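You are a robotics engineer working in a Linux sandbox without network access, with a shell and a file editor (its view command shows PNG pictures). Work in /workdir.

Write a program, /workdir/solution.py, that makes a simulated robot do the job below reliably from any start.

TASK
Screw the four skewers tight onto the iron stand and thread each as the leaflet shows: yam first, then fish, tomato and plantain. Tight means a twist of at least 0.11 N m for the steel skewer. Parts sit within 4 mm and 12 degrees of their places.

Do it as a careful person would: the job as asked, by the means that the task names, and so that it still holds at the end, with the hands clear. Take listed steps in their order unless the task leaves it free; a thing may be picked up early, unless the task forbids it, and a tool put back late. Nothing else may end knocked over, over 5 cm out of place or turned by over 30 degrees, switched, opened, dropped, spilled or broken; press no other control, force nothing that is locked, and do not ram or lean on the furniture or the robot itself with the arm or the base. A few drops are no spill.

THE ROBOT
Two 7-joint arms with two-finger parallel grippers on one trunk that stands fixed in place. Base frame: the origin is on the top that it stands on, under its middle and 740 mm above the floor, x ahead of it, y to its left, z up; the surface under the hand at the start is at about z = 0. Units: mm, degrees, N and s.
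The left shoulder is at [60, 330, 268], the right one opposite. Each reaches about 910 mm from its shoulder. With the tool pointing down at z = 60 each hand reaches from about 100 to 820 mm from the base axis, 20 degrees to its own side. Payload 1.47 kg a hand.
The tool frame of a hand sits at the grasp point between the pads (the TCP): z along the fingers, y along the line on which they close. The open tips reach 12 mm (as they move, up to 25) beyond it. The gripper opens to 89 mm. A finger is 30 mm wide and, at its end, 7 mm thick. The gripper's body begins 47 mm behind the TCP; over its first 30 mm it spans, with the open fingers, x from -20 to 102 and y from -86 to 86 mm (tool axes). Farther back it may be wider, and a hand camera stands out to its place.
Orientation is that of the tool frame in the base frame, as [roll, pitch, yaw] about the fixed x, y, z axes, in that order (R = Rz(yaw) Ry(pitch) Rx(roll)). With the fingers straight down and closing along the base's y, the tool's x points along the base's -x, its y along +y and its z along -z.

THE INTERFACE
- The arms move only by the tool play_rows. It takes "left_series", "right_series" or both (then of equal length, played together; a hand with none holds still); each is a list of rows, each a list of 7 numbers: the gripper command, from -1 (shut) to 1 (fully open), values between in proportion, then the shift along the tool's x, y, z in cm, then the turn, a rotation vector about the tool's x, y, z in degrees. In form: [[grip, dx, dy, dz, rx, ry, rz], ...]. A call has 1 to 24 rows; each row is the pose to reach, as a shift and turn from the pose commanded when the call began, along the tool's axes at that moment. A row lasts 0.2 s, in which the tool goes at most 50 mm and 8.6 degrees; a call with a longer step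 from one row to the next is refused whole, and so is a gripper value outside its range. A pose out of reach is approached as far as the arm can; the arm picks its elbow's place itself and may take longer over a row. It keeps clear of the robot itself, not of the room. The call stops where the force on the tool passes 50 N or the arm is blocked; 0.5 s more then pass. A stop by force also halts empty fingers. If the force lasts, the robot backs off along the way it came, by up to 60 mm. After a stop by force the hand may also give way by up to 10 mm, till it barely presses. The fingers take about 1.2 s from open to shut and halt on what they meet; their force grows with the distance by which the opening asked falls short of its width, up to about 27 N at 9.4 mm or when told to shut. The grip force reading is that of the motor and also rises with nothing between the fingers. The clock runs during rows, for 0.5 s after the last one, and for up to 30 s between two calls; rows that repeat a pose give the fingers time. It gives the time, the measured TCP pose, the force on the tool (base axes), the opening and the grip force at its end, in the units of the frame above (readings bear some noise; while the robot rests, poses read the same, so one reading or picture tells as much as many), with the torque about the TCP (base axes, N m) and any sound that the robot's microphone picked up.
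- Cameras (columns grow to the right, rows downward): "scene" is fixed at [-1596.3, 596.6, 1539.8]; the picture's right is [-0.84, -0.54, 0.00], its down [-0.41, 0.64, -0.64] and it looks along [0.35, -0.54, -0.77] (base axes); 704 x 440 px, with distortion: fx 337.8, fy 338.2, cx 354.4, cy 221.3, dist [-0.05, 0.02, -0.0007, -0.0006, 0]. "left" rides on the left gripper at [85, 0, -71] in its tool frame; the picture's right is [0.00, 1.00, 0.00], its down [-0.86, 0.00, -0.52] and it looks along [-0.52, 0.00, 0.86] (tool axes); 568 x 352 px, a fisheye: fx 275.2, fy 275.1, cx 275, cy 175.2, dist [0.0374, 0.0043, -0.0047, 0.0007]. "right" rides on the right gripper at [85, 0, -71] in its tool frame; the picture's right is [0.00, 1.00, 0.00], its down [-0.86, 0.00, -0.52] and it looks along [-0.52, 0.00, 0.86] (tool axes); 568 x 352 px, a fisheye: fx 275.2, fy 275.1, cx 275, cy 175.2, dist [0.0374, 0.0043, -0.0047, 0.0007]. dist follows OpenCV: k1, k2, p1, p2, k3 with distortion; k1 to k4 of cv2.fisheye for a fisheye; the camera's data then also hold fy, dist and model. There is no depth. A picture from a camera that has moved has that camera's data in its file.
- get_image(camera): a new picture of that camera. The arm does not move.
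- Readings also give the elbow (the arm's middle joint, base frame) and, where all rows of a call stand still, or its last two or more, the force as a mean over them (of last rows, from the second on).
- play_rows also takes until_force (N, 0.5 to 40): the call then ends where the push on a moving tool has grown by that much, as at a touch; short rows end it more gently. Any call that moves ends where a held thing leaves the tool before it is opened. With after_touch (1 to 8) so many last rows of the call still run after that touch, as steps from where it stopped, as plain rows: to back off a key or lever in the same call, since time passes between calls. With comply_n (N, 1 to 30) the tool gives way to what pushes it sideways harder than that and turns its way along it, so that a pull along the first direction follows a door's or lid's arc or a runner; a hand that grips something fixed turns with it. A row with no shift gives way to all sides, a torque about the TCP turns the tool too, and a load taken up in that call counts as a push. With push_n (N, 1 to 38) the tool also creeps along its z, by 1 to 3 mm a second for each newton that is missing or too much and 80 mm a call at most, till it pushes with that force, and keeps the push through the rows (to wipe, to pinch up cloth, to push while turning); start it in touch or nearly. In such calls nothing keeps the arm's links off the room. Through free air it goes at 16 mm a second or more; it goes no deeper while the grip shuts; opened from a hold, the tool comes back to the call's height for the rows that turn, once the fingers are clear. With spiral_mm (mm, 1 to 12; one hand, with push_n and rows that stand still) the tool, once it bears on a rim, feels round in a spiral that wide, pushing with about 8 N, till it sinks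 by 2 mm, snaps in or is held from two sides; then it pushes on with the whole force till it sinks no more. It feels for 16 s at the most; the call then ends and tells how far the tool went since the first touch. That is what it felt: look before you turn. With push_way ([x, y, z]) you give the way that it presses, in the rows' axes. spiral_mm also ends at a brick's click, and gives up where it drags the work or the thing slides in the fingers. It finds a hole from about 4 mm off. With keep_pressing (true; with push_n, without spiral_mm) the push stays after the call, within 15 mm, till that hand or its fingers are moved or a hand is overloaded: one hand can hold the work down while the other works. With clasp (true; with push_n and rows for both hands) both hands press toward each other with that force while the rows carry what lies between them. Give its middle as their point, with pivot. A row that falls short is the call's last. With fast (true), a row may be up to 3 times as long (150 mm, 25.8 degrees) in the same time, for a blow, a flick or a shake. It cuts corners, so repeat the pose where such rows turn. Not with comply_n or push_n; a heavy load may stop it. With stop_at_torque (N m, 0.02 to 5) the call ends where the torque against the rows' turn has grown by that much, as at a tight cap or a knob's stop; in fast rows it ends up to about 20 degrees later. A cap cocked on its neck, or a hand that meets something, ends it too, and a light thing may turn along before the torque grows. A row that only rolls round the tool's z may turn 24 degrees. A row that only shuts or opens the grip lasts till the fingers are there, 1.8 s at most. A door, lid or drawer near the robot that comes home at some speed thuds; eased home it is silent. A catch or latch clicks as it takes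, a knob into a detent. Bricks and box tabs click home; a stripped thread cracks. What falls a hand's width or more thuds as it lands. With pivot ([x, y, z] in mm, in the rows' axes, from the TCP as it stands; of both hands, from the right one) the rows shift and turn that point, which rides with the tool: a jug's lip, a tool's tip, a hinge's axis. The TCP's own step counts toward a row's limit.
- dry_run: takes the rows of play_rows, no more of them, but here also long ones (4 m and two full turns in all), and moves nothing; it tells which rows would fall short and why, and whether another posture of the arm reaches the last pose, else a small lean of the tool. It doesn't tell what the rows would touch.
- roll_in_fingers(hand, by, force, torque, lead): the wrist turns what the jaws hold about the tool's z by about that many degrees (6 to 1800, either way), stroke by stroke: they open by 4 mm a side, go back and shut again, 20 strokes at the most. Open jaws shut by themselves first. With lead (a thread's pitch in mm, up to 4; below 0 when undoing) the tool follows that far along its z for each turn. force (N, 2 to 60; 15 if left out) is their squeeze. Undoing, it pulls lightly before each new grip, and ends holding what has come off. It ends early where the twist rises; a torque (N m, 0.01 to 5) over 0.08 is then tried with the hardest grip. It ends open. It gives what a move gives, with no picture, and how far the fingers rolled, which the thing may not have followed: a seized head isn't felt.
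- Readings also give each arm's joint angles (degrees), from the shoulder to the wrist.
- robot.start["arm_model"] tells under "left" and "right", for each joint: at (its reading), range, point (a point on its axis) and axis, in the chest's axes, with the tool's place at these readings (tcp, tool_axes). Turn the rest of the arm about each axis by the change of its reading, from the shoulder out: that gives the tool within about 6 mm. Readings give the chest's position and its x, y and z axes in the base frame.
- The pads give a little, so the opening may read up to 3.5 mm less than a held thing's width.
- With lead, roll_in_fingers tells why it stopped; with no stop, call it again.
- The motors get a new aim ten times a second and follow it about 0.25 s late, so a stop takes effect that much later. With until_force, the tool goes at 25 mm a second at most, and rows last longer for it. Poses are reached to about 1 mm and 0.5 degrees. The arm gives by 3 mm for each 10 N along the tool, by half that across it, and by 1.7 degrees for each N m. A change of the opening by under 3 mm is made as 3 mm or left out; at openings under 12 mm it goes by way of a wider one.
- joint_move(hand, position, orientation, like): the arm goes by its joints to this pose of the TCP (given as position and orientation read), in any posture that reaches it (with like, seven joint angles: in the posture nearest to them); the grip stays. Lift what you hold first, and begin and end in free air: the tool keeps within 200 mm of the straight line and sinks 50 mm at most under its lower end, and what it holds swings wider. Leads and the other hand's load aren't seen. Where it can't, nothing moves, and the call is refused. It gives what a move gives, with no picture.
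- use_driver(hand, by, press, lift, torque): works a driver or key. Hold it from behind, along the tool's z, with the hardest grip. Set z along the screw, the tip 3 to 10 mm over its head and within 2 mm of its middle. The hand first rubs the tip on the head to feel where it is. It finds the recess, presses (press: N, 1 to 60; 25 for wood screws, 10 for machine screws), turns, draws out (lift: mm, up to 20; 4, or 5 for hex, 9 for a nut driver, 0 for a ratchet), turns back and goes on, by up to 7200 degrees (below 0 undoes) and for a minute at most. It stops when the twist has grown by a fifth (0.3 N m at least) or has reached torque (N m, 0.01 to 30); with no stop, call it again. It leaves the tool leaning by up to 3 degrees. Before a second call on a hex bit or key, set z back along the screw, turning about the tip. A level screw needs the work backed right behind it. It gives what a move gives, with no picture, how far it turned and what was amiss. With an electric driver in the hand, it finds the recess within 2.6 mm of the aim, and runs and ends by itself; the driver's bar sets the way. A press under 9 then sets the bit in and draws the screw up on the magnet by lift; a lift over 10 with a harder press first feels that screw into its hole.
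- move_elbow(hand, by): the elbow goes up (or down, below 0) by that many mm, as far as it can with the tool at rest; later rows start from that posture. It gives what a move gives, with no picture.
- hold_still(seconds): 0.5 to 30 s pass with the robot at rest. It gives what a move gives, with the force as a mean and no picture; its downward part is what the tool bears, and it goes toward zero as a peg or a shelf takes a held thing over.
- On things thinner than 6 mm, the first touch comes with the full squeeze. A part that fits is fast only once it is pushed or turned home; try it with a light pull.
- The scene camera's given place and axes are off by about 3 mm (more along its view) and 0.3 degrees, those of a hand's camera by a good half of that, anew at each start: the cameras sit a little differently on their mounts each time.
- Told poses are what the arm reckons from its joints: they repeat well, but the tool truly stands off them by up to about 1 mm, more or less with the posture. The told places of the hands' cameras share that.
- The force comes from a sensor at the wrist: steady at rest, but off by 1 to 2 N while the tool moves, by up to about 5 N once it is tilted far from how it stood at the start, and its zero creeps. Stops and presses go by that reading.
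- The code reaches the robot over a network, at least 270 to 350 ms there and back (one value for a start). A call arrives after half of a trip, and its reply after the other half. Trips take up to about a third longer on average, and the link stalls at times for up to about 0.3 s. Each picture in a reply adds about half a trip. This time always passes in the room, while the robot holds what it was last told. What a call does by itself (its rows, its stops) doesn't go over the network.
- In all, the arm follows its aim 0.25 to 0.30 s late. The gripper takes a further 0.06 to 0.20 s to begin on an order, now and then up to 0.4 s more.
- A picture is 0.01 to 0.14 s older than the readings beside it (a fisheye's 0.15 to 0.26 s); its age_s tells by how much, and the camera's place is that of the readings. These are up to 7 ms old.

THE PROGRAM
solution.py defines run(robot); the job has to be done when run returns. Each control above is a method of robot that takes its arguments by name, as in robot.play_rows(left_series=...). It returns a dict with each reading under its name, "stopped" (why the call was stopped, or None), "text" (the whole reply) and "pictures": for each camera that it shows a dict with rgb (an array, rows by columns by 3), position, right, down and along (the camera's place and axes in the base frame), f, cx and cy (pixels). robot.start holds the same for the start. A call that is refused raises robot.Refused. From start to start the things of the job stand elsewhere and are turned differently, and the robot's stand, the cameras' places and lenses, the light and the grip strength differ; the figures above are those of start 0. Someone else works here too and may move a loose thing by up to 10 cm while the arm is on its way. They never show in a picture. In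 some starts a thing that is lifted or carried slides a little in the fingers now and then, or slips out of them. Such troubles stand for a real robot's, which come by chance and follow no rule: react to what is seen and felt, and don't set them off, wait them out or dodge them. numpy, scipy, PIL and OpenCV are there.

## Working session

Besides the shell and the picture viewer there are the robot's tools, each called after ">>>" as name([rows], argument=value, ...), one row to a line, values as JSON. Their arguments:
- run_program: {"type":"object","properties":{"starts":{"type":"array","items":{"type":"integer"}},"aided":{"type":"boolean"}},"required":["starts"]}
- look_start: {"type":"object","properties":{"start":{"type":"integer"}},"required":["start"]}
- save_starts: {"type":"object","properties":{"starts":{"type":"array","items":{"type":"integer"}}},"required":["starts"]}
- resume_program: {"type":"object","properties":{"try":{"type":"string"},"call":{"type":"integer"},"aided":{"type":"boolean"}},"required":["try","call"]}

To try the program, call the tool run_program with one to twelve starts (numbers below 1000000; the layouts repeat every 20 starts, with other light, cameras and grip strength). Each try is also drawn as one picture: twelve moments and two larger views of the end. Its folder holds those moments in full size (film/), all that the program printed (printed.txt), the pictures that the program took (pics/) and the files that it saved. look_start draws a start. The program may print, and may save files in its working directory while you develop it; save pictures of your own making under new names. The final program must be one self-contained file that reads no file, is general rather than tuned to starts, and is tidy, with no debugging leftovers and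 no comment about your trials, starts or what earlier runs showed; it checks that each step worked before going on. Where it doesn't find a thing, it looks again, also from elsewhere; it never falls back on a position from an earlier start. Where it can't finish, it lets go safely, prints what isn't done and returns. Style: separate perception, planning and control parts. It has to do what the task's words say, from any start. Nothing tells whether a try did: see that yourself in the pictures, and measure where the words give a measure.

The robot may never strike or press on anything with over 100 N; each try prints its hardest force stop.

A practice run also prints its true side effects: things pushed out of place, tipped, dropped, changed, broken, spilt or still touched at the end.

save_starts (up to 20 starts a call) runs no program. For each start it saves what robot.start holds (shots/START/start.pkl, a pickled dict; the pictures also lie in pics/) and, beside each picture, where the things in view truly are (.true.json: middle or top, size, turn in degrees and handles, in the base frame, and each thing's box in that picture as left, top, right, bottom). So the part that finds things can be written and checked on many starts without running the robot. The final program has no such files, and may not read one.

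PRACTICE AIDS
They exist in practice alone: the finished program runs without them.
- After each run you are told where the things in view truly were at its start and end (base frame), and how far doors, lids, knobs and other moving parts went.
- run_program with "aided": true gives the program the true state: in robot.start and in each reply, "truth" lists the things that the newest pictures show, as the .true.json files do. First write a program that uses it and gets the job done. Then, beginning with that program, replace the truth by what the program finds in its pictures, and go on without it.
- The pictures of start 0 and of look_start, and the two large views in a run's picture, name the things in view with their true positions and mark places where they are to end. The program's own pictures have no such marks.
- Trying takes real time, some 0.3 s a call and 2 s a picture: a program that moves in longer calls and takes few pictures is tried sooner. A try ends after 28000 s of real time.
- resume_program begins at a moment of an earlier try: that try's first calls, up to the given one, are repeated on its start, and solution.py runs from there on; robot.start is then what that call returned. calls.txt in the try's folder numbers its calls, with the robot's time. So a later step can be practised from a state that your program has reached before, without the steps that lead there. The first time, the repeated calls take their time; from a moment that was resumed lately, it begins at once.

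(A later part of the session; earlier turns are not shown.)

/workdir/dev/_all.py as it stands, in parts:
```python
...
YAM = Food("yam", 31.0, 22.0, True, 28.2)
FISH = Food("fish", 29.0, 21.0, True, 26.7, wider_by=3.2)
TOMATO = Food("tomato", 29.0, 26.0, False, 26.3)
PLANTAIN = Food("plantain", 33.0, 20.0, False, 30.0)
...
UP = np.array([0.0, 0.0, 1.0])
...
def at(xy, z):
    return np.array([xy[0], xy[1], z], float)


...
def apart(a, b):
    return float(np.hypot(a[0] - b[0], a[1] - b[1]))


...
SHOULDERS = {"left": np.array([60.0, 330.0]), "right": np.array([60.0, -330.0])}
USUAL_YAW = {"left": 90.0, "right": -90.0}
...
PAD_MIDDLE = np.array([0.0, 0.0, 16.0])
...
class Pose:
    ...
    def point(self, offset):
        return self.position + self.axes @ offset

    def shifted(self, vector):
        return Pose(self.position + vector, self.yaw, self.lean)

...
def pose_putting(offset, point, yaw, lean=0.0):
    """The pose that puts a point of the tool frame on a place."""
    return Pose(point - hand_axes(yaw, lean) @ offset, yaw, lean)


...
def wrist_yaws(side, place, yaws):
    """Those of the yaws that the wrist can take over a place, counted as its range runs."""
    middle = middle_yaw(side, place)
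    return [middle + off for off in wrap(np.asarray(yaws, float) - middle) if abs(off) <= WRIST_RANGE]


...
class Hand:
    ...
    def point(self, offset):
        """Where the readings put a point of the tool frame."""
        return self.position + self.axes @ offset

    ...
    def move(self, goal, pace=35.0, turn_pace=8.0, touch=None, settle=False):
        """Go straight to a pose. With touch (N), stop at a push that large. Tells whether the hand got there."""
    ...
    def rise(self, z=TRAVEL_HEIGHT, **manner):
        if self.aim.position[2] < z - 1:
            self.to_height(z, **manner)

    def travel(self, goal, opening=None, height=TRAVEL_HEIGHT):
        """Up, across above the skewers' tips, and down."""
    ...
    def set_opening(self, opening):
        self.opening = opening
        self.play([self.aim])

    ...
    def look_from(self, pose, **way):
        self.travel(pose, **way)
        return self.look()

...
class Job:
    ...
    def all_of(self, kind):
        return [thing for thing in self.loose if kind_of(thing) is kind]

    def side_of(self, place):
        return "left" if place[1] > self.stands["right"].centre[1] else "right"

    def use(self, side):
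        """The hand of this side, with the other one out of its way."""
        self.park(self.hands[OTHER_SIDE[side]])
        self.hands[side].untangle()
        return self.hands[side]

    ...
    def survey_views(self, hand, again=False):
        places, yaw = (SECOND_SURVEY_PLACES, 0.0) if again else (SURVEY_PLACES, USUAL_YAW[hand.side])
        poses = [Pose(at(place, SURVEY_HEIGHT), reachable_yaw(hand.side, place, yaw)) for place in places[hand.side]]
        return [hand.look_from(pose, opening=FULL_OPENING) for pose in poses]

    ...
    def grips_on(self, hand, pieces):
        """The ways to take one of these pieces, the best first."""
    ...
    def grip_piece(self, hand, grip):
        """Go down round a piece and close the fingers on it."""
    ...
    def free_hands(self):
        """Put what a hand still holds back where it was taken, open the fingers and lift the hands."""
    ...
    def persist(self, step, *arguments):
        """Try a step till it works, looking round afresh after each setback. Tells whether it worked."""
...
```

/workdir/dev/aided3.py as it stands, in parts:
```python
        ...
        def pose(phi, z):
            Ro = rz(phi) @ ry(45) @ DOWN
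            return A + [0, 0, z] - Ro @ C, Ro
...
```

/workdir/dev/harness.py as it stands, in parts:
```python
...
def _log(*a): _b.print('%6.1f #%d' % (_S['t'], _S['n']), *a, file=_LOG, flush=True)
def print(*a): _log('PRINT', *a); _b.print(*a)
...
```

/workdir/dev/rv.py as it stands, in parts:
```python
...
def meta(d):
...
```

View /workdir/pics/a.png

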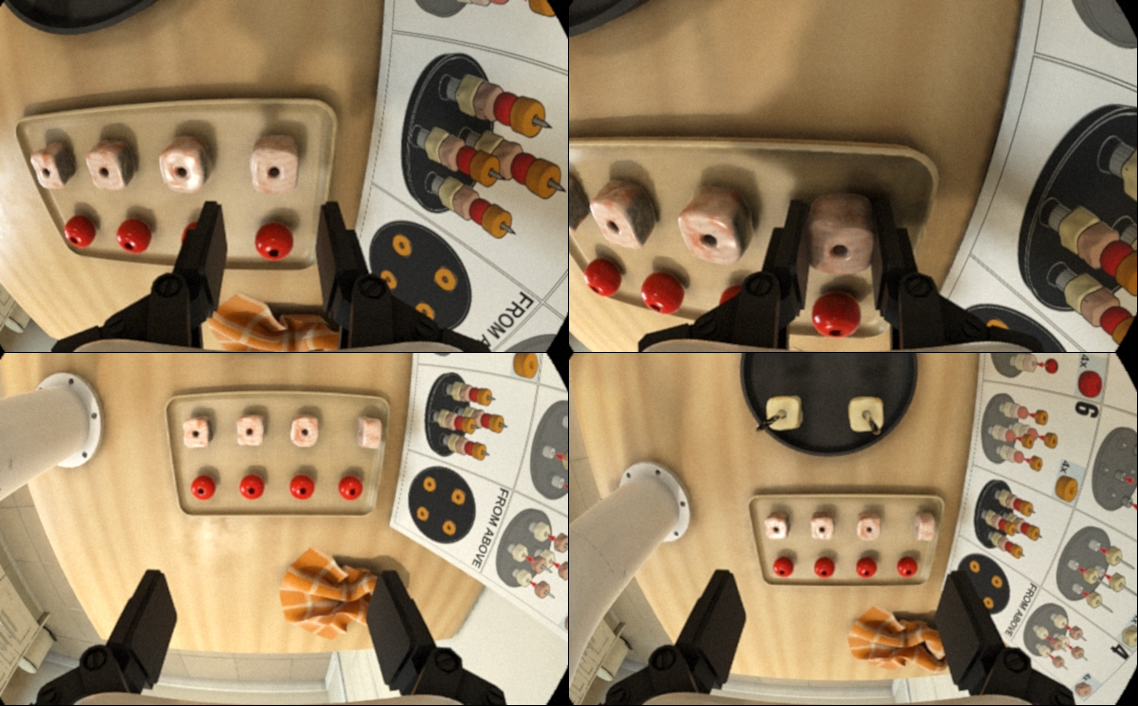

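```bash
cd /workdir; ls runs | wc -l; for f in $(grep -l "held thing left" runs/*/log.txt); do echo "== $f"; grep -n -B2 "STOP.*held thing left" $f | cut -c1-170; tail -2 $f | head -1 | cut -c1-120; done
```

```text
184
== runs/014_start200/log.txt
75-MOVED yam [209.  86.   0.] {'name': 'yam chunk', 'centre': [233.0, 68.0, 15.0], 'size': [31.0, 31.0, 22.0], 'yaw': -91.0, 'tilt': 0, 'foot_top_z': [4.0, 26.0]}
76-STOPPED stopped in row 5 (left hand): the force on the tool changed by as much as was asked; the commanded pose now lies on the row's line, as far along as the tool go
77:STOPPED stopped in row 3 (left hand): the held thing left the tool; the commanded pose is now the measured one
   EXTRA ['stops so far: 2, the hardest at 50 N']
== runs/014_start201/log.txt
78-STOPPED stopped in row 4 (left hand): the force on the tool passed its limit at 50 N (the readings are from after the stop); the commanded pose is now the measured one
79-CARRY plantain 3.5 ok [([-0.0, -0.0, 17.0], 0, 3.8), ([-0.0, 0.0, 17.0], 0, 3.8), ([-0.0, 0.0, 17.0], 0, 4.0), ([-0.0, 0.0, 16.0], 0, 3.8), ([-0.0, 0.0, 21.0], 5, 5.2)
80:STOPPED stopped in row 8 (left hand): the held thing left the tool; the commanded pose is now the measured one
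   EXTRA ['stops so far: 1, the hardest at 50 N']
== runs/014_start202/log.txt
76-CARRY yam 3.5 ok [([-0.0, -0.0, 16.0], 0, 7.1), ([0.0, 1.0, 15.0], 0, 7.1), ([0.0, 0.0, 16.0], 0, 7.4), ([-0.0, 1.0, 15.0], 0, 7.0), ([1.0, -0.0, 16.0], 0, 6.9)]
77-CARRY yam 6 ok [([-0.0, 1.0, 16.0], 0, 13.1), ([0.0, -0.0, 16.0], 0, 12.7), ([0.0, 1.0, 16.0], 0, 13.0), ([0.0, 1.0, 17.0], 0, 12.5), ([1.0, 0.0, 16.0], 0, 12.3)]
78:STOPPED stopped in row 4 (left hand): the held thing left the tool; the commanded pose is now the measured one
79-CARRY plantain 2.5 lost [([0.0, 1.0, 17.0], 0, 3.6), ([1.0, 0.0, 17.0], 0, 3.9), ([1.0, 0.0, 17.0], 0, 3.0), ([1.0, 1.0, 17.0], 0, 3.5), ([5.0, -26.0, 36.0], 0, 0.1)]
80-    [([347.0, 149.0, 14.0], -85.0, 0), ([322.0, 95.0, 14.0], -90.0, 0), ([340.0, 35.0, 14.0], 171.0, 0)] 343.7
81:STOPPED stopped in row 4 (left hand): the held thing left the tool; the commanded pose is now the measured one
CARRY tomato 6 ok [([-1.0, -0.0, 15.0], 0, 8.8), ([-0.0, 0.0, 15.0], 0, 8.5), ([-1.0, 0.0, 15.0], 0, 8.8), ([-1.0, -0.0,
== runs/014_start204/log.txt
76-CARRY yam 3.5 ok [([-0.0, -0.0, 17.0], 0, 8.1), ([0.0, 0.0, 17.0], 0, 8.0), ([1.0, -0.0, 17.0], 0, 8.4), ([1.0, 0.0, 17.0], 0, 7.9), ([0.0, -0.0, 17.0], 0, 7.7)]
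77-CARRY yam 6 ok [([1.0, 0.0, 17.0], 0, 15.5), ([1.0, 0.0, 16.0], 0, 15.5), ([1.0, 0.0, 17.0], 0, 15.1), ([0.0, -1.0, 17.0], 0, 15.2), ([1.0, 0.0, 17.0], 0, 15.2)]
78:STOPPED stopped in row 4 (left hand): the held thing left the tool; the commanded pose is now the measured one
--
83-CARRY fish 3.5 ok [([1.0, 0.0, 16.0], 0, 8.3), ([1.0, 0.0, 17.0], 0, 8.0), ([2.0, 1.0, 16.0], 0, 8.3), ([2.0, 0.0, 17.0], 0, 9.1), ([2.0, 0.0, 16.0], 0, 7.7)]
84-CARRY fish 6 ok [([1.0, 1.0, 16.0], 0, 15.5), ([1.0, 1.0, 17.0], 0, 15.4), ([2.0, 0.0, 17.0], 0, 15.7), ([2.0, 0.0, 17.0], 0, 15.8), ([1.0, 1.0, 17.0], 0, 15.5)]
85:STOPPED stopped in row 1 (right hand): the held thing left the tool; the commanded pose is now the measured one
CARRY tomato 6 ok [([-0.0, 0.0, 14.0], 0, 10.1), ([1.0, -0.0, 15.0], 0, 10.4), ([1.0, 1.0, 15.0], 0, 10.3), ([1.0, 1.0, 
== runs/014_start205/log.txt
83-STOPPED stopped in row 4 (left hand): the force on the tool passed its limit at 50 N (the readings are from after the stop); the commanded pose is now the measured one
84-CARRY plantain 2.5 ok [([1.0, -0.0, 17.0], 0, 3.4), ([1.0, -0.0, 18.0], 0, 3.3), ([1.0, -0.0, 17.0], 0, 3.8), ([0.0, -0.0, 17.0], 0, 3.8), ([0.0, -0.0, 28.0], 1, 3.1)]
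85:STOPPED stopped in row 6 (left hand): the held thing left the tool; the commanded pose is now the measured one
   EXTRA ['stops so far: 1, the hardest at 50 N']
== runs/014_start206/log.txt
76-CARRY yam 3.5 ok [([1.0, 0.0, 16.0], 0, 9.1), ([0.0, -0.0, 15.0], 0, 8.6), ([0.0, -0.0, 15.0], 0, 8.1), ([0.0, -0.0, 16.0], 0, 8.6), ([0.0, 0.0, 16.0], 0, 8.8)]
77-CARRY yam 6 ok [([0.0, -0.0, 16.0], 0, 14.8), ([-0.0, 0.0, 16.0], 0, 15.8), ([-0.0, 0.0, 15.0], 0, 15.4), ([-1.0, -0.0, 15.0], 0, 15.5), ([-0.0, -0.0, 15.0], 0, 14.8)]
78:STOPPED stopped in row 4 (left hand): the held thing left the tool; the commanded pose is now the measured one
--
136-   EXTRA ['stops so far: 1, the hardest at 50 N']
137-   EXTRA ['stops so far: 1, the hardest at 50 N']
138:STOPPED stopped in row 1 (right hand): the held thing left the tool; the commanded pose is now the measured one
   EXTRA ['stops so far: 1, the hardest at 50 N']
== runs/014_start207/log.txt
76-CARRY yam 3.5 ok [([1.0, -0.0, 16.0], 0, 6.7), ([0.0, 0.0, 16.0], 0, 7.0), ([0.0, -0.0, 16.0], 0, 6.0), ([1.0, -0.0, 16.0], 0, 6.3), ([0.0, -0.0, 16.0], 0, 6.7)]
77-CARRY yam 6 ok [([-0.0, -0.0, 17.0], 0, 11.0), ([-0.0, 0.0, 17.0], 0, 10.9), ([0.0, -0.0, 17.0], 0, 10.7), ([-0.0, 0.0, 17.0], 0, 11.0), ([-0.0, -0.0, 17.0], 0, 10.4)]
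78:STOPPED stopped in row 4 (left hand): the held thing left the tool; the commanded pose is now the measured one
79-CARRY plantain 2.5 lost [([-0.0, 1.0, 17.0], 0, 3.2), ([-1.0, -0.0, 17.0], 0, 2.8), ([-0.0, 0.0, 17.0], 0, 3.4), ([-1.0, 0.0, 17.0], 0, 3.2), ([6.0, -19.0, 36.0], 0, 0
80-    [([292.0, 146.0, 14.0], -87.0, 0), ([273.0, 94.0, 14.0], -90.0, 0), ([273.0, 36.0, 14.0], -90.0, 0)] 342.9
81:STOPPED stopped in row 4 (left hand): the held thing left the tool; the commanded pose is now the measured one
CARRY tomato 2.5 ok [([-1.0, 0.0, 13.0], 0, 2.2), ([0.0, -0.0, 13.0], 0, 1.7), ([0.0, -0.0, 13.0], 0, 2.0), ([0.0, -0.0,
== runs/014_start208/log.txt
96-   EXTRA ['stops so far: 1, the hardest at 51 N']
97-   EXTRA ['stops so far: 1, the hardest at 51 N']
98:STOPPED stopped in row 4 (left hand): the held thing left the tool; the commanded pose is now the measured one
   EXTRA ['stops so far: 1, the hardest at 51 N']
== runs/014_start210/log.txt
155-   EXTRA ['stops so far: 1, the hardest at 50 N']
156-   EXTRA ['stops so far: 1, the hardest at 50 N']
157:STOPPED stopped in row 1 (right hand): the held thing left the tool; the commanded pose is now the measured one
   EXTRA ['stops so far: 1, the hardest at 50 N']
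== runs/019_start420/log.txt
13- 189.9 #100 confirm (left, sk@[337.   86.7] q0.97) -> True 
14- 199.5 #106 grip_rod (left, sk@[337.   86.7] q0.97) -> [-0.4  0.  90.7] pos [337.4  86.6  94.7] F [-0.1  0.1  0.1] gap 4.8 sq 26.2 q [ 61  -6 -20 148  -3  38 -46]
15: 201.6 #107 STOP stopped in row 3 (left hand): the held thing left the tool; the commanded pose is now the measured one
1280.3 #715 PRINT Done. The skewers took 0.25, 0.18, 0.19, 0.21 N m.
== runs/019_start427/log.txt
119- 944.7 #510 confirm (right, fish@[ 196.3 -356.2]/0 q1.65) -> True 
120- 950.4 #513 grip_piece (right, Grip(fish@[ 196.3 -356.2]/0 q1.65 -180 lean -24 open 43)) -> None pos [ 202.3 -356.4   35.8] F [0.7 0.1 0.5] gap 31.6 sq 3.0 q [ 10 -21
121: 952.6 #515 STOP stopped in row 1 (right hand): the held thing left the tool; the commanded pose is now the measured one
1299.0 #720 PRINT Done. The skewers took 0.16, 0.18, 0.15, 0.26 N m.
== runs/025_start462/log.txt
26- 334.7 #167 confirm (left, sk@[387.2  93.8] q0.92) -> True 
27- 346.2 #174 grip_rod (left, sk@[387.2  93.8] q0.92) -> [-0.7  0.  91.2] pos [387.5  93.6  95.2] F [-0.3  0.1  0.1] gap 4.8 sq 26.4 q [ 25   0  11 141   0  39 -54]
28: 348.3 #175 STOP stopped in row 3 (left hand): the held thing left the tool; the commanded pose is now the measured one
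--
32- 377.6 #193 confirm (left, sk@[387.2  94.5] q0.91) -> True 
33- 387.7 #199 grip_rod (left, sk@[387.2  94.5] q0.91) -> [ 0.1 -0.  91.5] pos [387.4  94.6  95.5] F [-0.3  0.1  0.3] gap 4.8 sq 25.8 q [ 23   0  13 141   0  39 -54]
34: 390.0 #200 STOP stopped in row 3 (left hand): the held thing left the tool; the commanded pose is now the measured one
1929.9 #1148 PRINT Not done: skewer 4 is not on the stand and bears no food.
== runs/036_start507/log.txt
53- 533.8 #276 feel_down (left, [  0.8   0.  116.2], [ 313.9 -156.7]) -> 40.10 pos [ 313.7 -153.4  156.3] F [ 0.8  0.6 -0.4] gap 4.8 sq 20.6 q [ 49  19  15 105  -6  56 -2
54- 533.8 #276 PRINT Setback: the skewer's foot doesn't go over the stud.
55: 535.4 #277 STOP stopped in row 3 (left hand): the held thing left the tool; the commanded pose is now the measured one
2246.3 #1289 PRINT Not done: skewer 1 lacks tomato, plantain; skewer 2 lacks tomato, plantain; skewer 3 lacks tomato, pl
== runs/037_start507/log.txt
6-  64.6 #34 confirm (left, sk@[336.7 -22. ] q0.96) -> True 
7-  74.8 #40 grip_rod (left, sk@[336.7 -22. ] q0.96) -> [ 0.5  0.  91. ] pos [336.7 -21.8  95. ] F [-0.1 -0.1 -0.3] gap 4.8 sq 19.8 q [ 28   8  24 132  -5  40 -34]
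8:  76.9 #41 STOP stopped in row 3 (left hand): the held thing left the tool; the commanded pose is now the measured one

== runs/047_start526/log.txt
54- 672.7 #338 sight_stand (left) -> None [ 297.2 -202.5] -0.50 err [-0.8  0.5] 0.5
55- 689.4 #347 squeezed pos [ 260.5 -254.2   60.5] F [0.1 0.2 0.3] gap 29.1 sq 21.0 q [ 65  55  12  60 -11  82  -1]
56: 690.3 #348 STOP stopped in row 1 (left hand): the held thing left the tool; the commanded pose is now the measured one
--
125-1071.8 #556 sight_stand (left) -> None [ 297.1 -202.5] -0.75 err [-0.9  0.5] 0.2
126-1084.6 #563 squeezed pos [ 255.1 -254.1   82.5] F [ 0.6 -0.1  0.7] gap 28.8 sq 0.1 q [ 75  50  -2  65  -6  79 -26]
127:1085.5 #564 STOP stopped in row 1 (left hand): the held thing left the tool; the commanded pose is now the measured one
--
175-1324.0 #697 sight_stand (right) -> None [ 298.1 -203. ] -0.75 err [0.1 0. ] 0.2
176-1336.6 #704 squeezed pos [ 335.4 -152.1   83.2] F [-1.3  0.4 -0.7] gap 27.6 sq 23.4 q [ 39  -6   1 150 -19  46 -45]
177:1337.6 #705 STOP stopped in row 1 (right hand): the held thing left the tool; the commanded pose is now the measured one
1370.1 #723 PRINT Not done: skewer 1 lacks tomato, plantain; skewer 2 lacks tomato, plantain; skewer 3 lacks tomato, pla
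== runs/058_start530/log.txt
11- 122.8 #69 confirm (left, sk@[387.5 -22.1] q0.96) -> True 
12- 132.8 #75 grip_rod (left, sk@[387.5 -22.1] q0.96) -> [ 0.6  0.  91. ] pos [387.7 -22.   95. ] F [-1.4  0.2 -0.1] gap 4.8 sq 26.1 q [ 27  14  21 124  -7  43 -38]
13: 135.7 #77 STOP stopped in row 1 (left hand): the held thing left the tool; the commanded pose is now the measured one
1495.3 #806 PRINT Done. The skewers took 0.25, 0.22, 0.29, 0.24 N m.
== runs/060_start548/log.txt
71- 730.9 #386 grip_piece (left, Grip(yam@[256.6  99.5]/0 q1.91 90 lean 0 open 45)) -> None pos [256.5  99.5  31.9] F [-0.6 -0.1 -0.3] gap 30.4 sq 5.8 q [ 40  -6  10 163 
72- 732.2 #388 hole_in_hand (left, yam@[256.6  99.5]/0 q1.91) -> [0.  0.  5.9] pos [256.5  99.5  31.9] F [-0.5  0.  -0.3] gap 30.4 sq 5.8 q [ 40  -6  10 163   2  23 -42]
73: 734.5 #389 STOP stopped in row 5 (left hand): the held thing left the tool; the commanded pose is now the measured one
1237.7 #693 PRINT Done. The skewers took 0.21, 0.21, 0.22, 0.22 N m.
== runs/060_start553/log.txt
18- 202.2 #105 confirm (left, sk@[388.7  34.9] q0.96) -> True 
19- 212.0 #111 grip_rod (left, sk@[388.7  34.9] q0.96) -> [ 0.1 -0.  91.1] pos [389.1  34.9  95.1] F [-0.6 -0.2 -0.1] gap 4.9 sq 26.4 q [ 40   7   2 133   0  40 -48]
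20: 214.1 #112 STOP stopped in row 3 (left hand): the held thing left the tool; the commanded pose is now the measured one
1262.5 #710 PRINT Done. The skewers took 0.27, 0.24, 0.25, 0.27 N m.
== runs/060_start555/log.txt
118- 887.2 #473 step 29.9 gap 31.2 sq 3.7
119- 887.2 #473 grip_piece (right, Grip(fish@[ 248.2 -361.8]/0 q1.59 -180 lean -12 open 43)) -> None pos [ 250.8 -362.6   34.1] F [ 0.4 -0.9  0. ] gap 31.2 sq 3.7 q [ -9 
120: 890.1 #475 STOP stopped in row 4 (right hand): the held thing left the tool; the commanded pose is now the measured one
1236.7 #686 PRINT Done. The skewers took 0.23, 0.19, 0.22, 0.20 N m.
== runs/065_start547/log.txt
294-1851.0 #748 slide_of_held ([ 0.2  0.  -0.8], (0, -4)) -> -0.68 
295-1855.5 #752 slide_of_held ([ 0.2  0.  -0.8], (0, -4)) -> -0.23 
296:1859.9 #755 STOP stopped in row 2 (right hand): the held thing left the tool; the commanded pose is now the measured one
2388.5 #1098 PRINT Not done: skewer 4 lacks tomato, plantain.
== runs/066_start558/log.txt
25- 336.5 #167 confirm (left, sk@[387.1  94.7] q0.98) -> True 
26- 348.1 #174 grip_rod (left, sk@[387.1  94.7] q0.98) -> [ 0.2 -0.  91.3] pos [386.7  94.9  95.3] F [0.6 0.  0. ] gap 4.8 sq 26.6 q [ 24   0  11 142   0  38 -54]
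27: 350.5 #175 STOP stopped in row 3 (left hand): the held thing left the tool; the commanded pose is now the measured one
--
106- 953.7 #476 grip_piece (right, Grip(fish@[ 421.4 -361.6]/3 q1.55 -87 lean 0 open 43)) -> None pos [ 420.9 -362.4   30.6] F [-0.4  0.  -1.1] gap 28.8 sq 3.5 q [  19   
107- 955.0 #478 hole_in_hand (right, fish@[ 421.4 -361.6]/3 q1.55) -> [0.9 0.  5.6] pos [ 420.9 -362.4   30.6] F [-0.5 -0.1 -0.8] gap 28.8 sq 2.9 q [  19    4  -23  151  
108: 957.6 #479 STOP stopped in row 5 (right hand): the held thing left the tool; the commanded pose is now the measured one
1645.5 #888 PRINT Not done: skewer 4 lacks fish, tomato, plantain.
```

```bash
cd /workdir; cat dev/harness.py; cat dev/sq1.py; cat build.sh; cat dev/ed.py
```

```text
# ---------------- development harness (never in the final program) ----------------
import json as _json, time as _time, traceback as _tb, builtins as _b
_LOG = open('log.txt', 'w'); _META = []; _S = {'truth': None, 't': 0, 'n': 0, 'ctx': []}
np.set_printoptions(suppress=True, precision=1, linewidth=200)
def _log(*a): _b.print('%6.1f #%d' % (_S['t'], _S['n']), *a, file=_LOG, flush=True)
def print(*a): _log('PRINT', *a); _b.print(*a)
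class _Robot:
    def __init__(s, r): s.r = r; s.start = r.start; s.Refused = r.Refused; _S['truth'] = r.start.get('truth')
    def __getattr__(s, n):
        f = getattr(s.r, n)
        def call(**k):
            _S['n'] += 1
            r = f(**k); _S['t'] = r.get('t', _S['t']); _S['truth'] = r.get('truth', _S['truth'])
            if n in ('move_elbow', 'joint_move'): _log(n, k['hand'], np.round(r[k['hand'] + '_joint angles']), r[k['hand'] + '_position'])
            if r.get('stopped') and 'as much' not in r['stopped']: _log('STOP', r['stopped'][:120])
            for l in r['text'].split('\n'):
                if 'heard' in l or 'out of reach' in l or 'fall short' in l: _log('TEXT', l[:200])
            return r
        return call
def _short(x):
    if isinstance(x, Hand): return x.side
    if isinstance(x, Food): return x.name
    if isinstance(x, Grip): return 'Grip(%s %s lean %d open %d)' % (_short(x.thing), round(x.pose.yaw), x.pose.lean, x.opening)
    if isinstance(x, Piece): return '%s@%s/%.0f q%.2f' % (x.food.name, x.place, x.yaw, x.quality) + ('' if x.floor == 4 else ' floor %.1f' % x.floor)
    if isinstance(x, Fallen): return 'fallen@%s/%.0f q%.2f' % (x.place, x.yaw, x.quality)
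    if isinstance(x, Skewer): return 'sk@%s q%.2f' % (x.place, x.quality)
    if isinstance(x, Pose): return 'Pose(%s %.0f %.0f)' % (x.position, x.yaw, x.lean)
    if isinstance(x, View): return 'view'
    if isinstance(x, (tuple, list)): return '(' + ', '.join(_short(y) for y in x) + ')'
    if isinstance(x, float): return '%.2f' % x
    return str(x)
def _trace(owner, name, after=None, quiet=False):
    f = getattr(owner, name) if isinstance(owner, type) else owner[name]
    def g(*a, **k):
        _S['ctx'].append(name)
        try: r = f(*a, **k)
        finally: _S['ctx'].pop()
        if not quiet: _log(name, _short(a[1:]), '->', _short(r), after(*a) if after else '')
        return r
    setattr(owner, name, g) if isinstance(owner, type) else owner.__setitem__(name, g)
def _true(n): return [t for t in _S['truth'] or [] if n in t['name']]
def _stand(job, hand, *a):
    s = job.stands[hand.side]; t = _true('stand')
    return '%s %.2f' % (s.centre, s.yaw) + (' err %s %.1f' % (s.centre - t[0]['centre'][:2], wrap(s.yaw - t[0]['yaw'], 90)) if t else '') + (' mount %s cast %s' % (hand.mount.error, [round(float(c), 2) for c in hand.mount.cast]) if a and not np.isscalar(a[0]) else '')
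def _state(job, hand, *a): return 'pos %s F %s gap %.1f sq %.1f q %s' % (hand.position, hand.force, hand.gap, hand.squeeze, hand.joints.round().astype(int))
_look = Hand.look
def _look2(h):
    v = _look(h)
    _META.append(dict(tag=_S['ctx'][-1] if _S['ctx'] else '', side=h.side, p=h.position.tolist(), R=h.axes.tolist(), gap=h.gap, t=_S['t'], n=_S['n'], mount=[h.mount.place.tolist(), h.mount.axes.tolist(), h.mount.error.tolist()], truth=[{k: t.get(k) for k in ('name', 'centre', 'yaw', 'tilt')} for t in _S['truth'] or []]))
    return v
Hand.look = _look2
for _n in ('calibrate', 'sight_stand'): _trace(Job, _n, _stand)
for _n in ('first_look', 'survey'): _trace(Job, _n, lambda j, *a: '%d: %s' % (len(j.loose), _short(sorted(j.loose, key=_short))))
for _n in ('turn_foot', 'grip_rod', 'feel_down', 'spin_down', 'grip_piece', 'hole_in_hand', 'lower_over_tip', 'set_down'): _trace(Job, _n, _state)
for _n in ('tighten', 'confirm', 'stand_is_in_place', 'sits_on_skewer', 'move_aside'): _trace(Job, _n)
for _n in ('survey_views', 'seat_skewer', 'carry_to_skewer'): _trace(Job, _n, quiet=True)
for _n in ('slide_of_held', 'shows_on_skewer'): _trace(globals(), _n)
_run = run
def run(robot):
    try: _run(_Robot(robot))
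    except Exception: _log(_tb.format_exc()); raise
    finally: _json.dump(_META, open('meta.json', 'w')); _log('END cpu %.0f' % _time.process_time())
for _n in ('find_fallen', 'sight_fallen', 'lay_ready'): _trace(Job, _n)
_trace(Job, 'close_on_fallen', _state)
_so = Hand.set_opening
def _so2(hand, o):
    _so(hand, o)
    if _S['ctx'][-1:] == ['grip_piece']: _log('step %.1f gap %.1f sq %.1f' % (o, hand.gap, hand.squeeze))
Hand.set_opening = _so2
def _spin(job, hand, index):
    st = job.stands[hand.side]; s = _true('stand')
    T = [t for t in _S['truth'] or [] if apart(t['centre'], st.stud(index)) < 8 and t['name'][:3] in ('yam', 'fis')]
    return 'true ' + ' '.join('%s %.0f' % (t['name'][:4], wrap(t['yaw'] - (s[0]['yaw'] if s else st.yaw), 90)) for t in T)
_trace(Job, 'sight_spin', _spin)
_trace(Job, 'turn_back', _state)
_cg = Job.close_gently
def _cg2(job, hand, food):
    _cg(job, hand, food)
    if _S['ctx'][-1:] == ['turn_back']: _log('closed', _state(job, hand))
Job.close_gently = _cg2
def _work(job):
    job.twists = [0.2] * 4; job.stacks = [[YAM] for _ in range(4)]
    for h in job.hands.values(): h.rise()
    c = np.array(_true('stand')[0]['centre'][:2]) if _true('stand') else np.array([267., -182.])
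    for side in ('left', 'right'):
        hand = job.use(side)
        views = [hand.look_from(Pose(at(c, z), yaw), height=z) for z, yaw in ((260, USUAL_YAW[side]), (190, 1.94 * USUAL_YAW[side]), (190, USUAL_YAW[side]), (190, 0.))]
        hand.mount.error, c = fit_camera_mount(views, c)
        job.stands[side] = Stand(c, stand_yaw(views, c, 0., 45., job.stack_tops())[0])
    for index, d in zip((3, 1, 0, 2), (14, -14, 12, -13)):
        top = job.stack_tops()[index]
        hand = job.use(max(SHOULDERS, key=lambda side: ease(side, turning_pose(side, job.stands[side], index, top))))
        job.sight_stand(hand)
        spin = job.sight_spin(hand, index)
        st = job.stands[hand.side]; tp = turning_pose
        globals()['turning_pose'] = lambda s, st, i, t, sp=0.0: tp(s, st, i, t, sp + 1e-9 if sp else d)
        job.turn_back(hand, index, spin)
        globals()['turning_pose'] = tp
        job.square_up(index)
Job.work = _work
_run2 = _run
def _run(r):
    r.start = dict(r.start); r.start['pictures'] = {s: r.r.get_image(camera=s)['pictures'][s] for s in ('left', 'right')}
    _run2(r)
#!/bin/bash
# usage: build.sh [extra files appended]
cd /workdir; cat src/p*.py "$@" > solution.py; python3 -c "import ast;ast.parse(open('solution.py').read())"; wc -l solution.py
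def sub(f,a,b,n=1):
    f='/workdir/src/'+[x for x in __import__('os').listdir('/workdir/src') if x.startswith(f)][0]
    s=open(f).read(); assert s.count(a)==n,(f,a,s.count(a)); open(f,'w').write(s.replace(a,b))
```

```bash
cd /workdir; cat > dev/drop1.py <<'EOF'
def _work(job):
    job.persist(job.first_look)
    rng = np.random.default_rng(int(job.stands['left'].centre[0] * 1000) % 1000)
    for food in (FISH, TOMATO, YAM, PLANTAIN):
        side = job.side_of(job.all_of(food)[0].place)
        hand = job.use(side)
        todo = [p for p in job.all_of(food) if apart(p.place, SHOULDERS[side]) > 225]
        for piece in todo:
            try:
                g = [g for g in job.grips_on(hand, [piece]) if not g.pose.lean]
                if not g: continue
                g = g[0]
                hand.travel(g.pose.shifted(64.0 * UP), opening=g.opening, height=100)
                job.grip_piece(hand, g)
                lean, z = rng.uniform(10, 50), rng.uniform(70, 150)
                hand.rise(z)
                hand.move(pose_putting(PAD_MIDDLE, hand.aim.point(PAD_MIDDLE), hand.aim.yaw, lean))
                hand.set_opening(60.)
                hand.move(Pose(at(hand.aim.position, 150), hand.aim.yaw))
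                _log('dropped', food.name, piece.place, round(lean), round(z))
            except Setback as s:
                _log('setback', s); job.free_hands()
        if food in (TOMATO, PLANTAIN):
            job.survey_views(hand); job.survey_views(hand, True)
            hand.look_from(Pose(at((330, SHOULDERS[side][1] if side == 'right' else 100), 240), USUAL_YAW[side]))
            T = [t for t in _S['truth'] if t['name'][:3] in ('yam', 'fis', 'tom', 'pla', 'che') or 'tomato' in t['name']]
            for t in T: _log('TRUE', t['name'], t['centre'], t['yaw'], t.get('tilt'), t['size'])
            for t in [t for t in T if 15 < (t.get('tilt') or 0) < 165 and job.side_of(t['centre']) == side][:4]:
                _S['ctx'].append('close')
                for yaw in wrist_yaws(side, np.array(t['centre']), [0, 90, 180, 270]):
                    with suppress(Setback): hand.look_from(Pose(at(t['centre'], 150), yaw), height=150)
                _S['ctx'].pop()
Job.work = _work
EOF
./build.sh dev/harness.py dev/drop1.py
```

```text
1862 solution.py
```

>>> run_program(starts=[569,570,571,572], aided=true)

```text
start 569: the program ran to its end; ended at 266 s after 149 calls; force stops 0; side effects: none; picture: runs/067_start569/film.png
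truly, at the start (base frame, mm): iron skewer stand middle [248.0, -94.0, 13.0], turned -83.0 degrees; yam chunk middle [209.0, 252.0, 15.0], turned -90.0 degrees; fish chunk middle [198.0, -262.0, 15.0], turned -90.0 degrees; cherry tomato middle [198.0, -328.0, 17.0], turned -90.0 degrees; plantain chunk middle [273.0, 252.0, 14.0], turned -90.0 degrees; yam chunk middle [209.0, 194.0, 15.0], turned -90.0 degrees; fish chunk middle [256.0, -262.0, 15.0], turned -90.0 degrees; cherry tomato middle [256.0, -328.0, 17.0], turned -90.0 degrees; plantain chunk middle [273.0, 194.0, 14.0], turned -90.0 degrees; yam chunk middle [209.0, 136.0, 15.0], turned -90.0 degrees; fish chunk middle [314.0, -262.0, 15.0], turned -90.0 degrees; cherry tomato middle [314.0, -328.0, 17.0], turned -90.0 degrees; plantain chunk middle [273.0, 136.0, 14.0], turned -90.0 degrees; yam chunk middle [209.0, 78.0, 15.0], turned -90.0 degrees; fish chunk middle [372.0, -262.0, 15.0], turned -90.0 degrees; cherry tomato middle [372.0, -328.0, 17.0], turned -90.0 degrees
truly, at the end (base frame, mm): iron skewer stand middle [248.0, -94.0, 13.0], turned -83.0 degrees; yam chunk middle [209.0, 252.0, 15.0], turned -90.0 degrees; fish chunk middle [198.0, -262.0, 15.0], turned -90.0 degrees; cherry tomato middle [198.0, -328.0, 17.0], turned -90.0 degrees; plantain chunk middle [257.0, 248.0, 14.0], turned -83.0 degrees; yam chunk middle [209.0, 194.0, 15.0], turned -90.0 degrees; fish chunk middle [256.0, -262.0, 15.0], turned -90.0 degrees; cherry tomato middle [256.0, -328.0, 17.0], turned -90.0 degrees; plantain chunk middle [273.0, 194.0, 14.0], turned -90.0 degrees; yam chunk middle [209.0, 127.0, 15.0], turned -90.0 degrees; fish chunk middle [321.0, -244.0, 15.0], turned -117.0 degrees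; cherry tomato middle [313.0, -305.0, 17.0], turned -87.0 degrees; plantain chunk middle [265.0, 124.0, 14.0], turned -83.0 degrees; yam chunk middle [211.0, 71.0, 15.0], turned -82.0 degrees; fish chunk middle [356.0, -287.0, 15.0], turned -89.0 degrees; cherry tomato middle [374.0, -315.0, 17.0], turned -108.0 degrees
Stopped: the left hand stands off its pose.
Not done: skewer 1 is not on the stand and bears no food; skewer 2 is not on the stand and bears no food; skewer 3 is not on the stand and bears no food; skewer 4 is not on the stand and bears no food.

start 570: the program ran to its end; ended at 489 s after 269 calls; force stops 0; side effects: none; picture: runs/067_start570/film.png
truly, at the start (base frame, mm): iron skewer stand middle [286.0, -172.0, 13.0], turned 93.0 degrees; yam chunk middle [259.0, 152.0, 15.0], turned -90.0 degrees; fish chunk middle [248.0, -366.0, 15.0], turned -93.0 degrees; cherry tomato middle [244.0, -432.0, 17.0], turned -93.0 degrees; plantain chunk middle [323.0, 152.0, 14.0], turned -90.0 degrees; yam chunk middle [259.0, 94.0, 15.0], turned -90.0 degrees; fish chunk middle [306.0, -369.0, 15.0], turned -93.0 degrees; cherry tomato middle [302.0, -435.0, 17.0], turned -93.0 degrees; plantain chunk middle [323.0, 94.0, 14.0], turned -90.0 degrees; yam chunk middle [259.0, 36.0, 15.0], turned -90.0 degrees; fish chunk middle [363.0, -372.0, 15.0], turned -93.0 degrees; cherry tomato middle [360.0, -438.0, 17.0], turned -93.0 degrees; plantain chunk middle [311.0, 23.0, 14.0], turned -68.0 degrees; yam chunk middle [259.0, -22.0, 15.0], turned -90.0 degrees; fish chunk middle [421.0, -375.0, 15.0], turned -93.0 degrees; cherry tomato middle [418.0, -441.0, 17.0], turned -93.0 degrees
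truly, at the end (base frame, mm): iron skewer stand middle [286.0, -172.0, 13.0], turned 93.0 degrees; yam chunk middle [258.0, 142.0, 15.0], turned -76.0 degrees; fish chunk middle [248.0, -366.0, 15.0], turned -93.0 degrees; cherry tomato middle [244.0, -432.0, 17.0], turned -93.0 degrees; plantain chunk middle [330.0, 141.0, 14.0], turned -71.0 degrees; yam chunk middle [259.0, 84.0, 15.0], turned -90.0 degrees; fish chunk middle [304.0, -381.0, 20.0], turned -3.0 degrees; cherry tomato middle [300.0, -425.0, 17.0], turned -91.0 degrees; plantain chunk middle [317.0, 82.0, 14.0], turned -80.0 degrees; yam chunk middle [259.0, 36.0, 15.0], turned -90.0 degrees; fish chunk middle [362.0, -360.0, 15.0], turned -93.0 degrees; cherry tomato middle [358.0, -448.0, 19.0], turned 178.0 degrees; plantain chunk middle [319.0, 37.0, 20.0], turned -9.0 degrees; yam chunk middle [247.0, -23.0, 15.0], turned -91.0 degrees; fish chunk middle [419.0, -375.0, 15.0], turned -97.0 degrees; cherry tomato middle [418.0, -424.0, 17.0], turned -99.0 degrees
Not done: skewer 1 is not on the stand and bears no food; skewer 2 is not on the stand and bears no food; skewer 3 is not on the stand and bears no food; skewer 4 is not on the stand and bears no food.

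start 571: the program ran to its end; ended at 412 s after 237 calls; force stops 0; side effects: none; picture: runs/067_start571/film.png
truly, at the start (base frame, mm): iron skewer stand middle [365.0, -196.0, 13.0], turned -84.0 degrees; yam chunk middle [259.0, 152.0, 15.0], turned -90.0 degrees; fish chunk middle [246.0, -364.0, 15.0], turned -93.0 degrees; cherry tomato middle [243.0, -430.0, 17.0], turned -93.0 degrees; plantain chunk middle [323.0, 152.0, 14.0], turned -90.0 degrees; yam chunk middle [259.0, 94.0, 15.0], turned -90.0 degrees; fish chunk middle [304.0, -367.0, 15.0], turned -93.0 degrees; cherry tomato middle [301.0, -433.0, 17.0], turned -93.0 degrees; plantain chunk middle [323.0, 94.0, 14.0], turned -90.0 degrees; yam chunk middle [259.0, 36.0, 15.0], turned -90.0 degrees; fish chunk middle [362.0, -369.0, 15.0], turned -93.0 degrees; cherry tomato middle [359.0, -435.0, 17.0], turned -93.0 degrees; plantain chunk middle [323.0, 36.0, 14.0], turned -90.0 degrees; yam chunk middle [259.0, -22.0, 15.0], turned -90.0 degrees; fish chunk middle [420.0, -372.0, 15.0], turned -93.0 degrees; cherry tomato middle [417.0, -438.0, 17.0], turned -93.0 degrees
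truly, at the end (base frame, mm): iron skewer stand middle [365.0, -196.0, 13.0], turned -84.0 degrees; yam chunk middle [264.0, 165.0, 20.0], turned -8.0 degrees; fish chunk middle [246.0, -364.0, 15.0], turned -93.0 degrees; cherry tomato middle [243.0, -430.0, 17.0], turned -93.0 degrees; plantain chunk middle [302.0, 143.0, 14.0], turned -77.0 degrees; yam chunk middle [266.0, 87.0, 15.0], turned -99.0 degrees; fish chunk middle [304.0, -362.0, 15.0], turned -109.0 degrees; cherry tomato middle [303.0, -435.0, 19.0], turned -103.0 degrees; plantain chunk middle [317.0, 84.0, 14.0], turned -81.0 degrees; yam chunk middle [255.0, 28.0, 15.0], turned -93.0 degrees; fish chunk middle [361.0, -349.0, 15.0], turned -83.0 degrees; cherry tomato middle [359.0, -417.0, 17.0], turned -98.0 degrees; plantain chunk middle [313.0, 24.0, 14.0], turned -92.0 degrees; yam chunk middle [261.0, -24.0, 15.0], turned -82.0 degrees; fish chunk middle [439.0, -389.0, 21.0], turned -174.0 degrees; cherry tomato middle [417.0, -422.0, 17.0], turned -98.0 degrees
Not done: skewer 1 is not on the stand and bears no food; skewer 2 is not on the stand and bears no food; skewer 3 is not on the stand and bears no food; skewer 4 is not on the stand and bears no food.

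start 572: the program ran to its end; ended at 413 s after 239 calls; force stops 0; side effects: none; picture: runs/067_start572/film.png
truly, at the start (base frame, mm): iron skewer stand middle [265.0, -154.0, 13.0], turned -94.0 degrees; yam chunk middle [203.0, 201.0, 15.0], turned -90.0 degrees; fish chunk middle [198.0, -312.0, 15.0], turned -90.0 degrees; cherry tomato middle [198.0, -378.0, 17.0], turned -90.0 degrees; plantain chunk middle [267.0, 201.0, 14.0], turned -90.0 degrees; yam chunk middle [203.0, 143.0, 15.0], turned -90.0 degrees; fish chunk middle [256.0, -312.0, 15.0], turned -90.0 degrees; cherry tomato middle [256.0, -378.0, 17.0], turned -90.0 degrees; plantain chunk middle [267.0, 143.0, 14.0], turned -90.0 degrees; yam chunk middle [202.0, 85.0, 15.0], turned -90.0 degrees; fish chunk middle [314.0, -312.0, 15.0], turned -90.0 degrees; cherry tomato middle [314.0, -378.0, 17.0], turned -90.0 degrees; plantain chunk middle [266.0, 85.0, 14.0], turned -90.0 degrees; yam chunk middle [202.0, 27.0, 15.0], turned -90.0 degrees; fish chunk middle [372.0, -312.0, 15.0], turned -90.0 degrees; cherry tomato middle [372.0, -378.0, 17.0], turned -90.0 degrees
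truly, at the end (base frame, mm): iron skewer stand middle [265.0, -154.0, 13.0], turned -94.0 degrees; yam chunk middle [203.0, 201.0, 15.0], turned -90.0 degrees; fish chunk middle [198.0, -312.0, 15.0], turned -90.0 degrees; cherry tomato middle [198.0, -378.0, 17.0], turned -90.0 degrees; plantain chunk middle [259.0, 186.0, 14.0], turned -90.0 degrees; yam chunk middle [202.0, 143.0, 15.0], turned -88.0 degrees; fish chunk middle [256.0, -312.0, 15.0], turned -90.0 degrees; cherry tomato middle [256.0, -378.0, 17.0], turned -90.0 degrees; plantain chunk middle [235.0, 152.0, 20.0], turned -158.0 degrees; yam chunk middle [228.0, 100.0, 15.0], turned -92.0 degrees; fish chunk middle [310.0, -335.0, 20.0], turned 29.0 degrees; cherry tomato middle [314.0, -370.0, 17.0], turned -90.0 degrees; plantain chunk middle [266.0, 85.0, 14.0], turned -90.0 degrees; yam chunk middle [209.0, 14.0, 15.0], turned -96.0 degrees; fish chunk middle [368.0, -329.0, 20.0], turned -33.0 degrees; cherry tomato middle [371.0, -368.0, 17.0], turned -89.0 degrees
Not done: skewer 1 is not on the stand and bears no food; skewer 2 is not on the stand and bears no food; skewer 3 is not on the stand and bears no food; skewer 4 is not on the stand and bears no food.
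```

```bash
cd /workdir; for s in 569 570 571 572; do echo == $s; grep -E "TRUE|setback|STOP|TEXT|PRINT" runs/067_start$s/log.txt | grep -v " 0 \[" | cut -c1-200; done; grep -E "grip_piece|dropped|setback" runs/067_start569/log.txt | tail -8 | cut -c1-230; python3 - <<'EOF'
import sys; sys.path.insert(0,'dev')
from rv import *
for s in (570,571,572):
    print(s,[(m['n'],m['p'][:2].round().tolist()) for m in meta('067_start%d'%s) if m['tag']=='close'])
EOF
```

```text
== 569
  26.5 #13 TEXT right hand out of reach, approached as far as the arm can: row 1
  69.6 #34 TEXT right hand out of reach, approached as far as the arm can: row 1
  77.0 #38 setback the fingers met something on their way down to the fish
 191.4 #108 TEXT left hand out of reach, approached as far as the arm can: row 1
 242.2 #137 setback the left hand stands off its pose
 245.5 #139 PRINT Stopped: the left hand stands off its pose.
 248.0 #141 TEXT left hand out of reach, approached as far as the arm can: row 1
 265.8 #149 PRINT Not done: skewer 1 is not on the stand and bears no food; skewer 2 is not on the stand and bears no food; skewer 3 is not on the stand and bears no food; skewer 4 is not on the stand
== 570
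   5.1 #2 TEXT right hand out of reach, approached as far as the arm can: row 1
 150.3 #81 TEXT heard: thud
 165.0 #90 STOP stopped in row 3 (right hand): the held thing left the tool; the commanded pose is now the measured one
 165.0 #90 setback the right hand stopped in row 3 (right hand): the held thing left the tool; the commanded pose is now the measured one
 216.7 #121 TEXT heard: thud
 234.1 #132 TEXT right hand out of reach, approached as far as the arm can: row 1
 245.6 #140 TRUE fish chunk [304.0, -381.0, 20.0] -3.0 90 [32.0, 29.0, 21.0]
 245.6 #140 TRUE cherry tomato [358.0, -448.0, 19.0] 178.0 90 [30.0, 30.0, 25.0]
 256.6 #145 TEXT right hand out of reach, approached as far as the arm can: row 1
 310.0 #170 TEXT left hand out of reach, approached as far as the arm can: row 1
 324.5 #178 TEXT heard: thud
 328.3 #180 TEXT left hand out of reach, approached as far as the arm can: row 1
 356.1 #193 setback the fingers met something on their way down to the yam
 396.5 #217 TEXT heard: thud
 412.6 #226 TEXT heard: thud
 429.2 #235 TEXT heard: thud
 456.4 #253 TRUE fish chunk [304.0, -381.0, 20.0] -3.0 90 [32.0, 29.0, 21.0]
 456.4 #253 TRUE cherry tomato [358.0, -448.0, 19.0] 178.0 90 [30.0, 30.0, 25.0]
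 456.4 #253 TRUE plantain chunk [319.0, 37.0, 20.0] -9.0 90 [33.0, 33.0, 20.0]
 488.9 #269 PRINT Not done: skewer 1 is not on the stand and bears no food; skewer 2 is not on the stand and bears no food; skewer 3 is not on the stand and bears no food; skewer 4 is not on the stand
== 571
   4.9 #2 TEXT right hand out of reach, approached as far as the arm can: row 1
  59.5 #32 TEXT left hand out of reach, approached as far as the arm can: row 1
 124.9 #71 TEXT heard: thud
 139.4 #80 TEXT heard: thud
 170.7 #100 TEXT right hand out of reach, approached as far as the arm can: row 1
 181.5 #108 TRUE cherry tomato [303.0, -435.0, 19.0] -103.0 46 [30.0, 30.0, 25.0]
 181.5 #108 TRUE fish chunk [439.0, -389.0, 21.0] -174.0 90 [32.0, 29.0, 21.0]
 193.1 #112 TEXT right hand out of reach, approached as far as the arm can: row 1
 287.3 #163 TEXT heard: thud
 352.1 #201 TEXT heard: thud
 377.9 #219 TRUE yam chunk [264.0, 165.0, 20.0] -8.0 90 [31.0, 31.0, 22.0]
 377.9 #219 TRUE cherry tomato [303.0, -435.0, 19.0] -103.0 46 [30.0, 30.0, 25.0]
 377.9 #219 TRUE fish chunk [439.0, -389.0, 21.0] -174.0 90 [32.0, 29.0, 21.0]
 404.8 #235 TEXT left hand out of reach, approached as far as the arm can: row 1
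 411.5 #237 PRINT Not done: skewer 1 is not on the stand and bears no food; skewer 2 is not on the stand and bears no food; skewer 3 is not on the stand and bears no food; skewer 4 is not on the stand
== 572
   1.5 #1 TEXT left hand out of reach, approached as far as the arm can: row 1
   6.9 #3 TEXT right hand out of reach, approached as far as the arm can: row 1
  95.4 #53 TEXT left hand out of reach, approached as far as the arm can: row 1
 202.0 #119 TRUE fish chunk [310.0, -335.0, 20.0] 29.0 90 [32.0, 29.0, 21.0]
 202.0 #119 TRUE fish chunk [368.0, -329.0, 20.0] -33.0 90 [32.0, 29.0, 21.0]
 254.3 #144 TEXT left hand out of reach, approached as far as the arm can: row 4 (row 4: joint 2, 4 at its end (1 is at the shoulder); short by 2.0 mm and 8.0 degrees)
 254.3 #144 setback the left hand fell short of its pose
 270.8 #152 TEXT left hand out of reach, approached as far as the arm can: row 1
 277.2 #156 setback the fingers met something on their way down to the yam
 312.3 #178 TEXT heard: thud
 352.3 #202 setback the fingers met something on their way down to the plantain
 368.9 #214 TEXT left hand out of reach, approached as far as the arm can: row 1
 383.2 #224 TRUE plantain chunk [235.0, 152.0, 20.0] -158.0 90 [33.0, 33.0, 20.0]
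 383.2 #224 TRUE fish chunk [310.0, -335.0, 20.0] 29.0 90 [32.0, 29.0, 21.0]
 383.2 #224 TRUE fish chunk [368.0, -329.0, 20.0] -33.0 90 [32.0, 29.0, 21.0]
 412.7 #239 PRINT Not done: skewer 1 is not on the stand and bears no food; skewer 2 is not on the stand and bears no food; skewer 3 is not on the stand and bears no food; skewer 4 is not on the stand
 181.8 #103 grip_piece (left, Grip(yam@[208.6 136.6]/0 q1.91 90 lean 0 open 45)) -> None pos [208.6 136.4  30.1] F [-0.1 -0.1  0.6] gap 30.1 sq 5.3 q [ 30 -18  30 174  22  24 -52]
 189.6 #107 dropped yam [208.6 136.6] 23 96
 201.4 #114 grip_piece (left, Grip(plantain@[272.6 136.8]/0 q1.88 60 lean 0 open 47)) -> None pos [272.5 136.6  30.5] F [-0.3  0.   0.6] gap 31.5 sq 4.9 q [ 78 -10 -39 166 -17  23 -66]
 208.2 #118 dropped plantain [272.6 136.8] 32 85
 220.0 #124 grip_piece (left, Grip(plantain@[273.1 252.9]/0 q1.85 60 lean 0 open 47)) -> None pos [272.3 252.9  30.6] F [-0.1 -0.7  1.2] gap 31.5 sq 5.3 q [ 53 -26 -47 176 -42  30 -73]
 227.0 #128 dropped plantain [273.1 252.9] 41 94
 237.6 #134 grip_piece (left, Grip(plantain@[289.   66.9]/0 q1.85 60 lean 0 open 47)) -> None pos [288.6  67.5  37.8] F [ 0.  -0.1  0.4] gap 31.5 sq 5.0 q [ 76   0 -27 154   0  25 -71]
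 242.2 #137 setback the left hand stands off its pose
570 [(144, [304.0, -381.0]), (147, [304.0, -381.0]), (149, [304.0, -381.0]), (152, [358.0, -449.0]), (154, [358.0, -448.0]), (156, [358.0, -448.0]), (158, [358.0, -448.0]), (255, [319.0, 37.0]), (257, [319.0, 37.0]), (259, [319.0, 37.0]), (261, [319.0, 38.0])]
571 [(111, [303.0, -435.0]), (114, [303.0, -435.0]), (116, [303.0, -435.0]), (118, [303.0, -436.0]), (122, [439.0, -390.0]), (124, [439.0, -389.0]), (126, [439.0, -389.0]), (221, [263.0, 165.0]), (223, [264.0, 165.0]), (225, [264.0, 165.0]), (227, [264.0, 164.0])]
572 [(123, [310.0, -335.0]), (125, [310.0, -336.0]), (127, [310.0, -335.0]), (131, [367.0, -329.0]), (133, [368.0, -329.0]), (135, [368.0, -330.0]), (226, [235.0, 152.0]), (228, [235.0, 152.0]), (230, [235.0, 152.0]), (232, [235.0, 152.0])]
```

```bash
cd /workdir; python3 dev/rv.py 067_start570:144,147,152,154,255,257 067_start571:111,114,122 >/dev/null; cp pics/a.png pics/b.png; python3 dev/rv.py 067_start571:221,223 067_start572:123,125,226,228 >/dev/null
```

```text
(no output)
```

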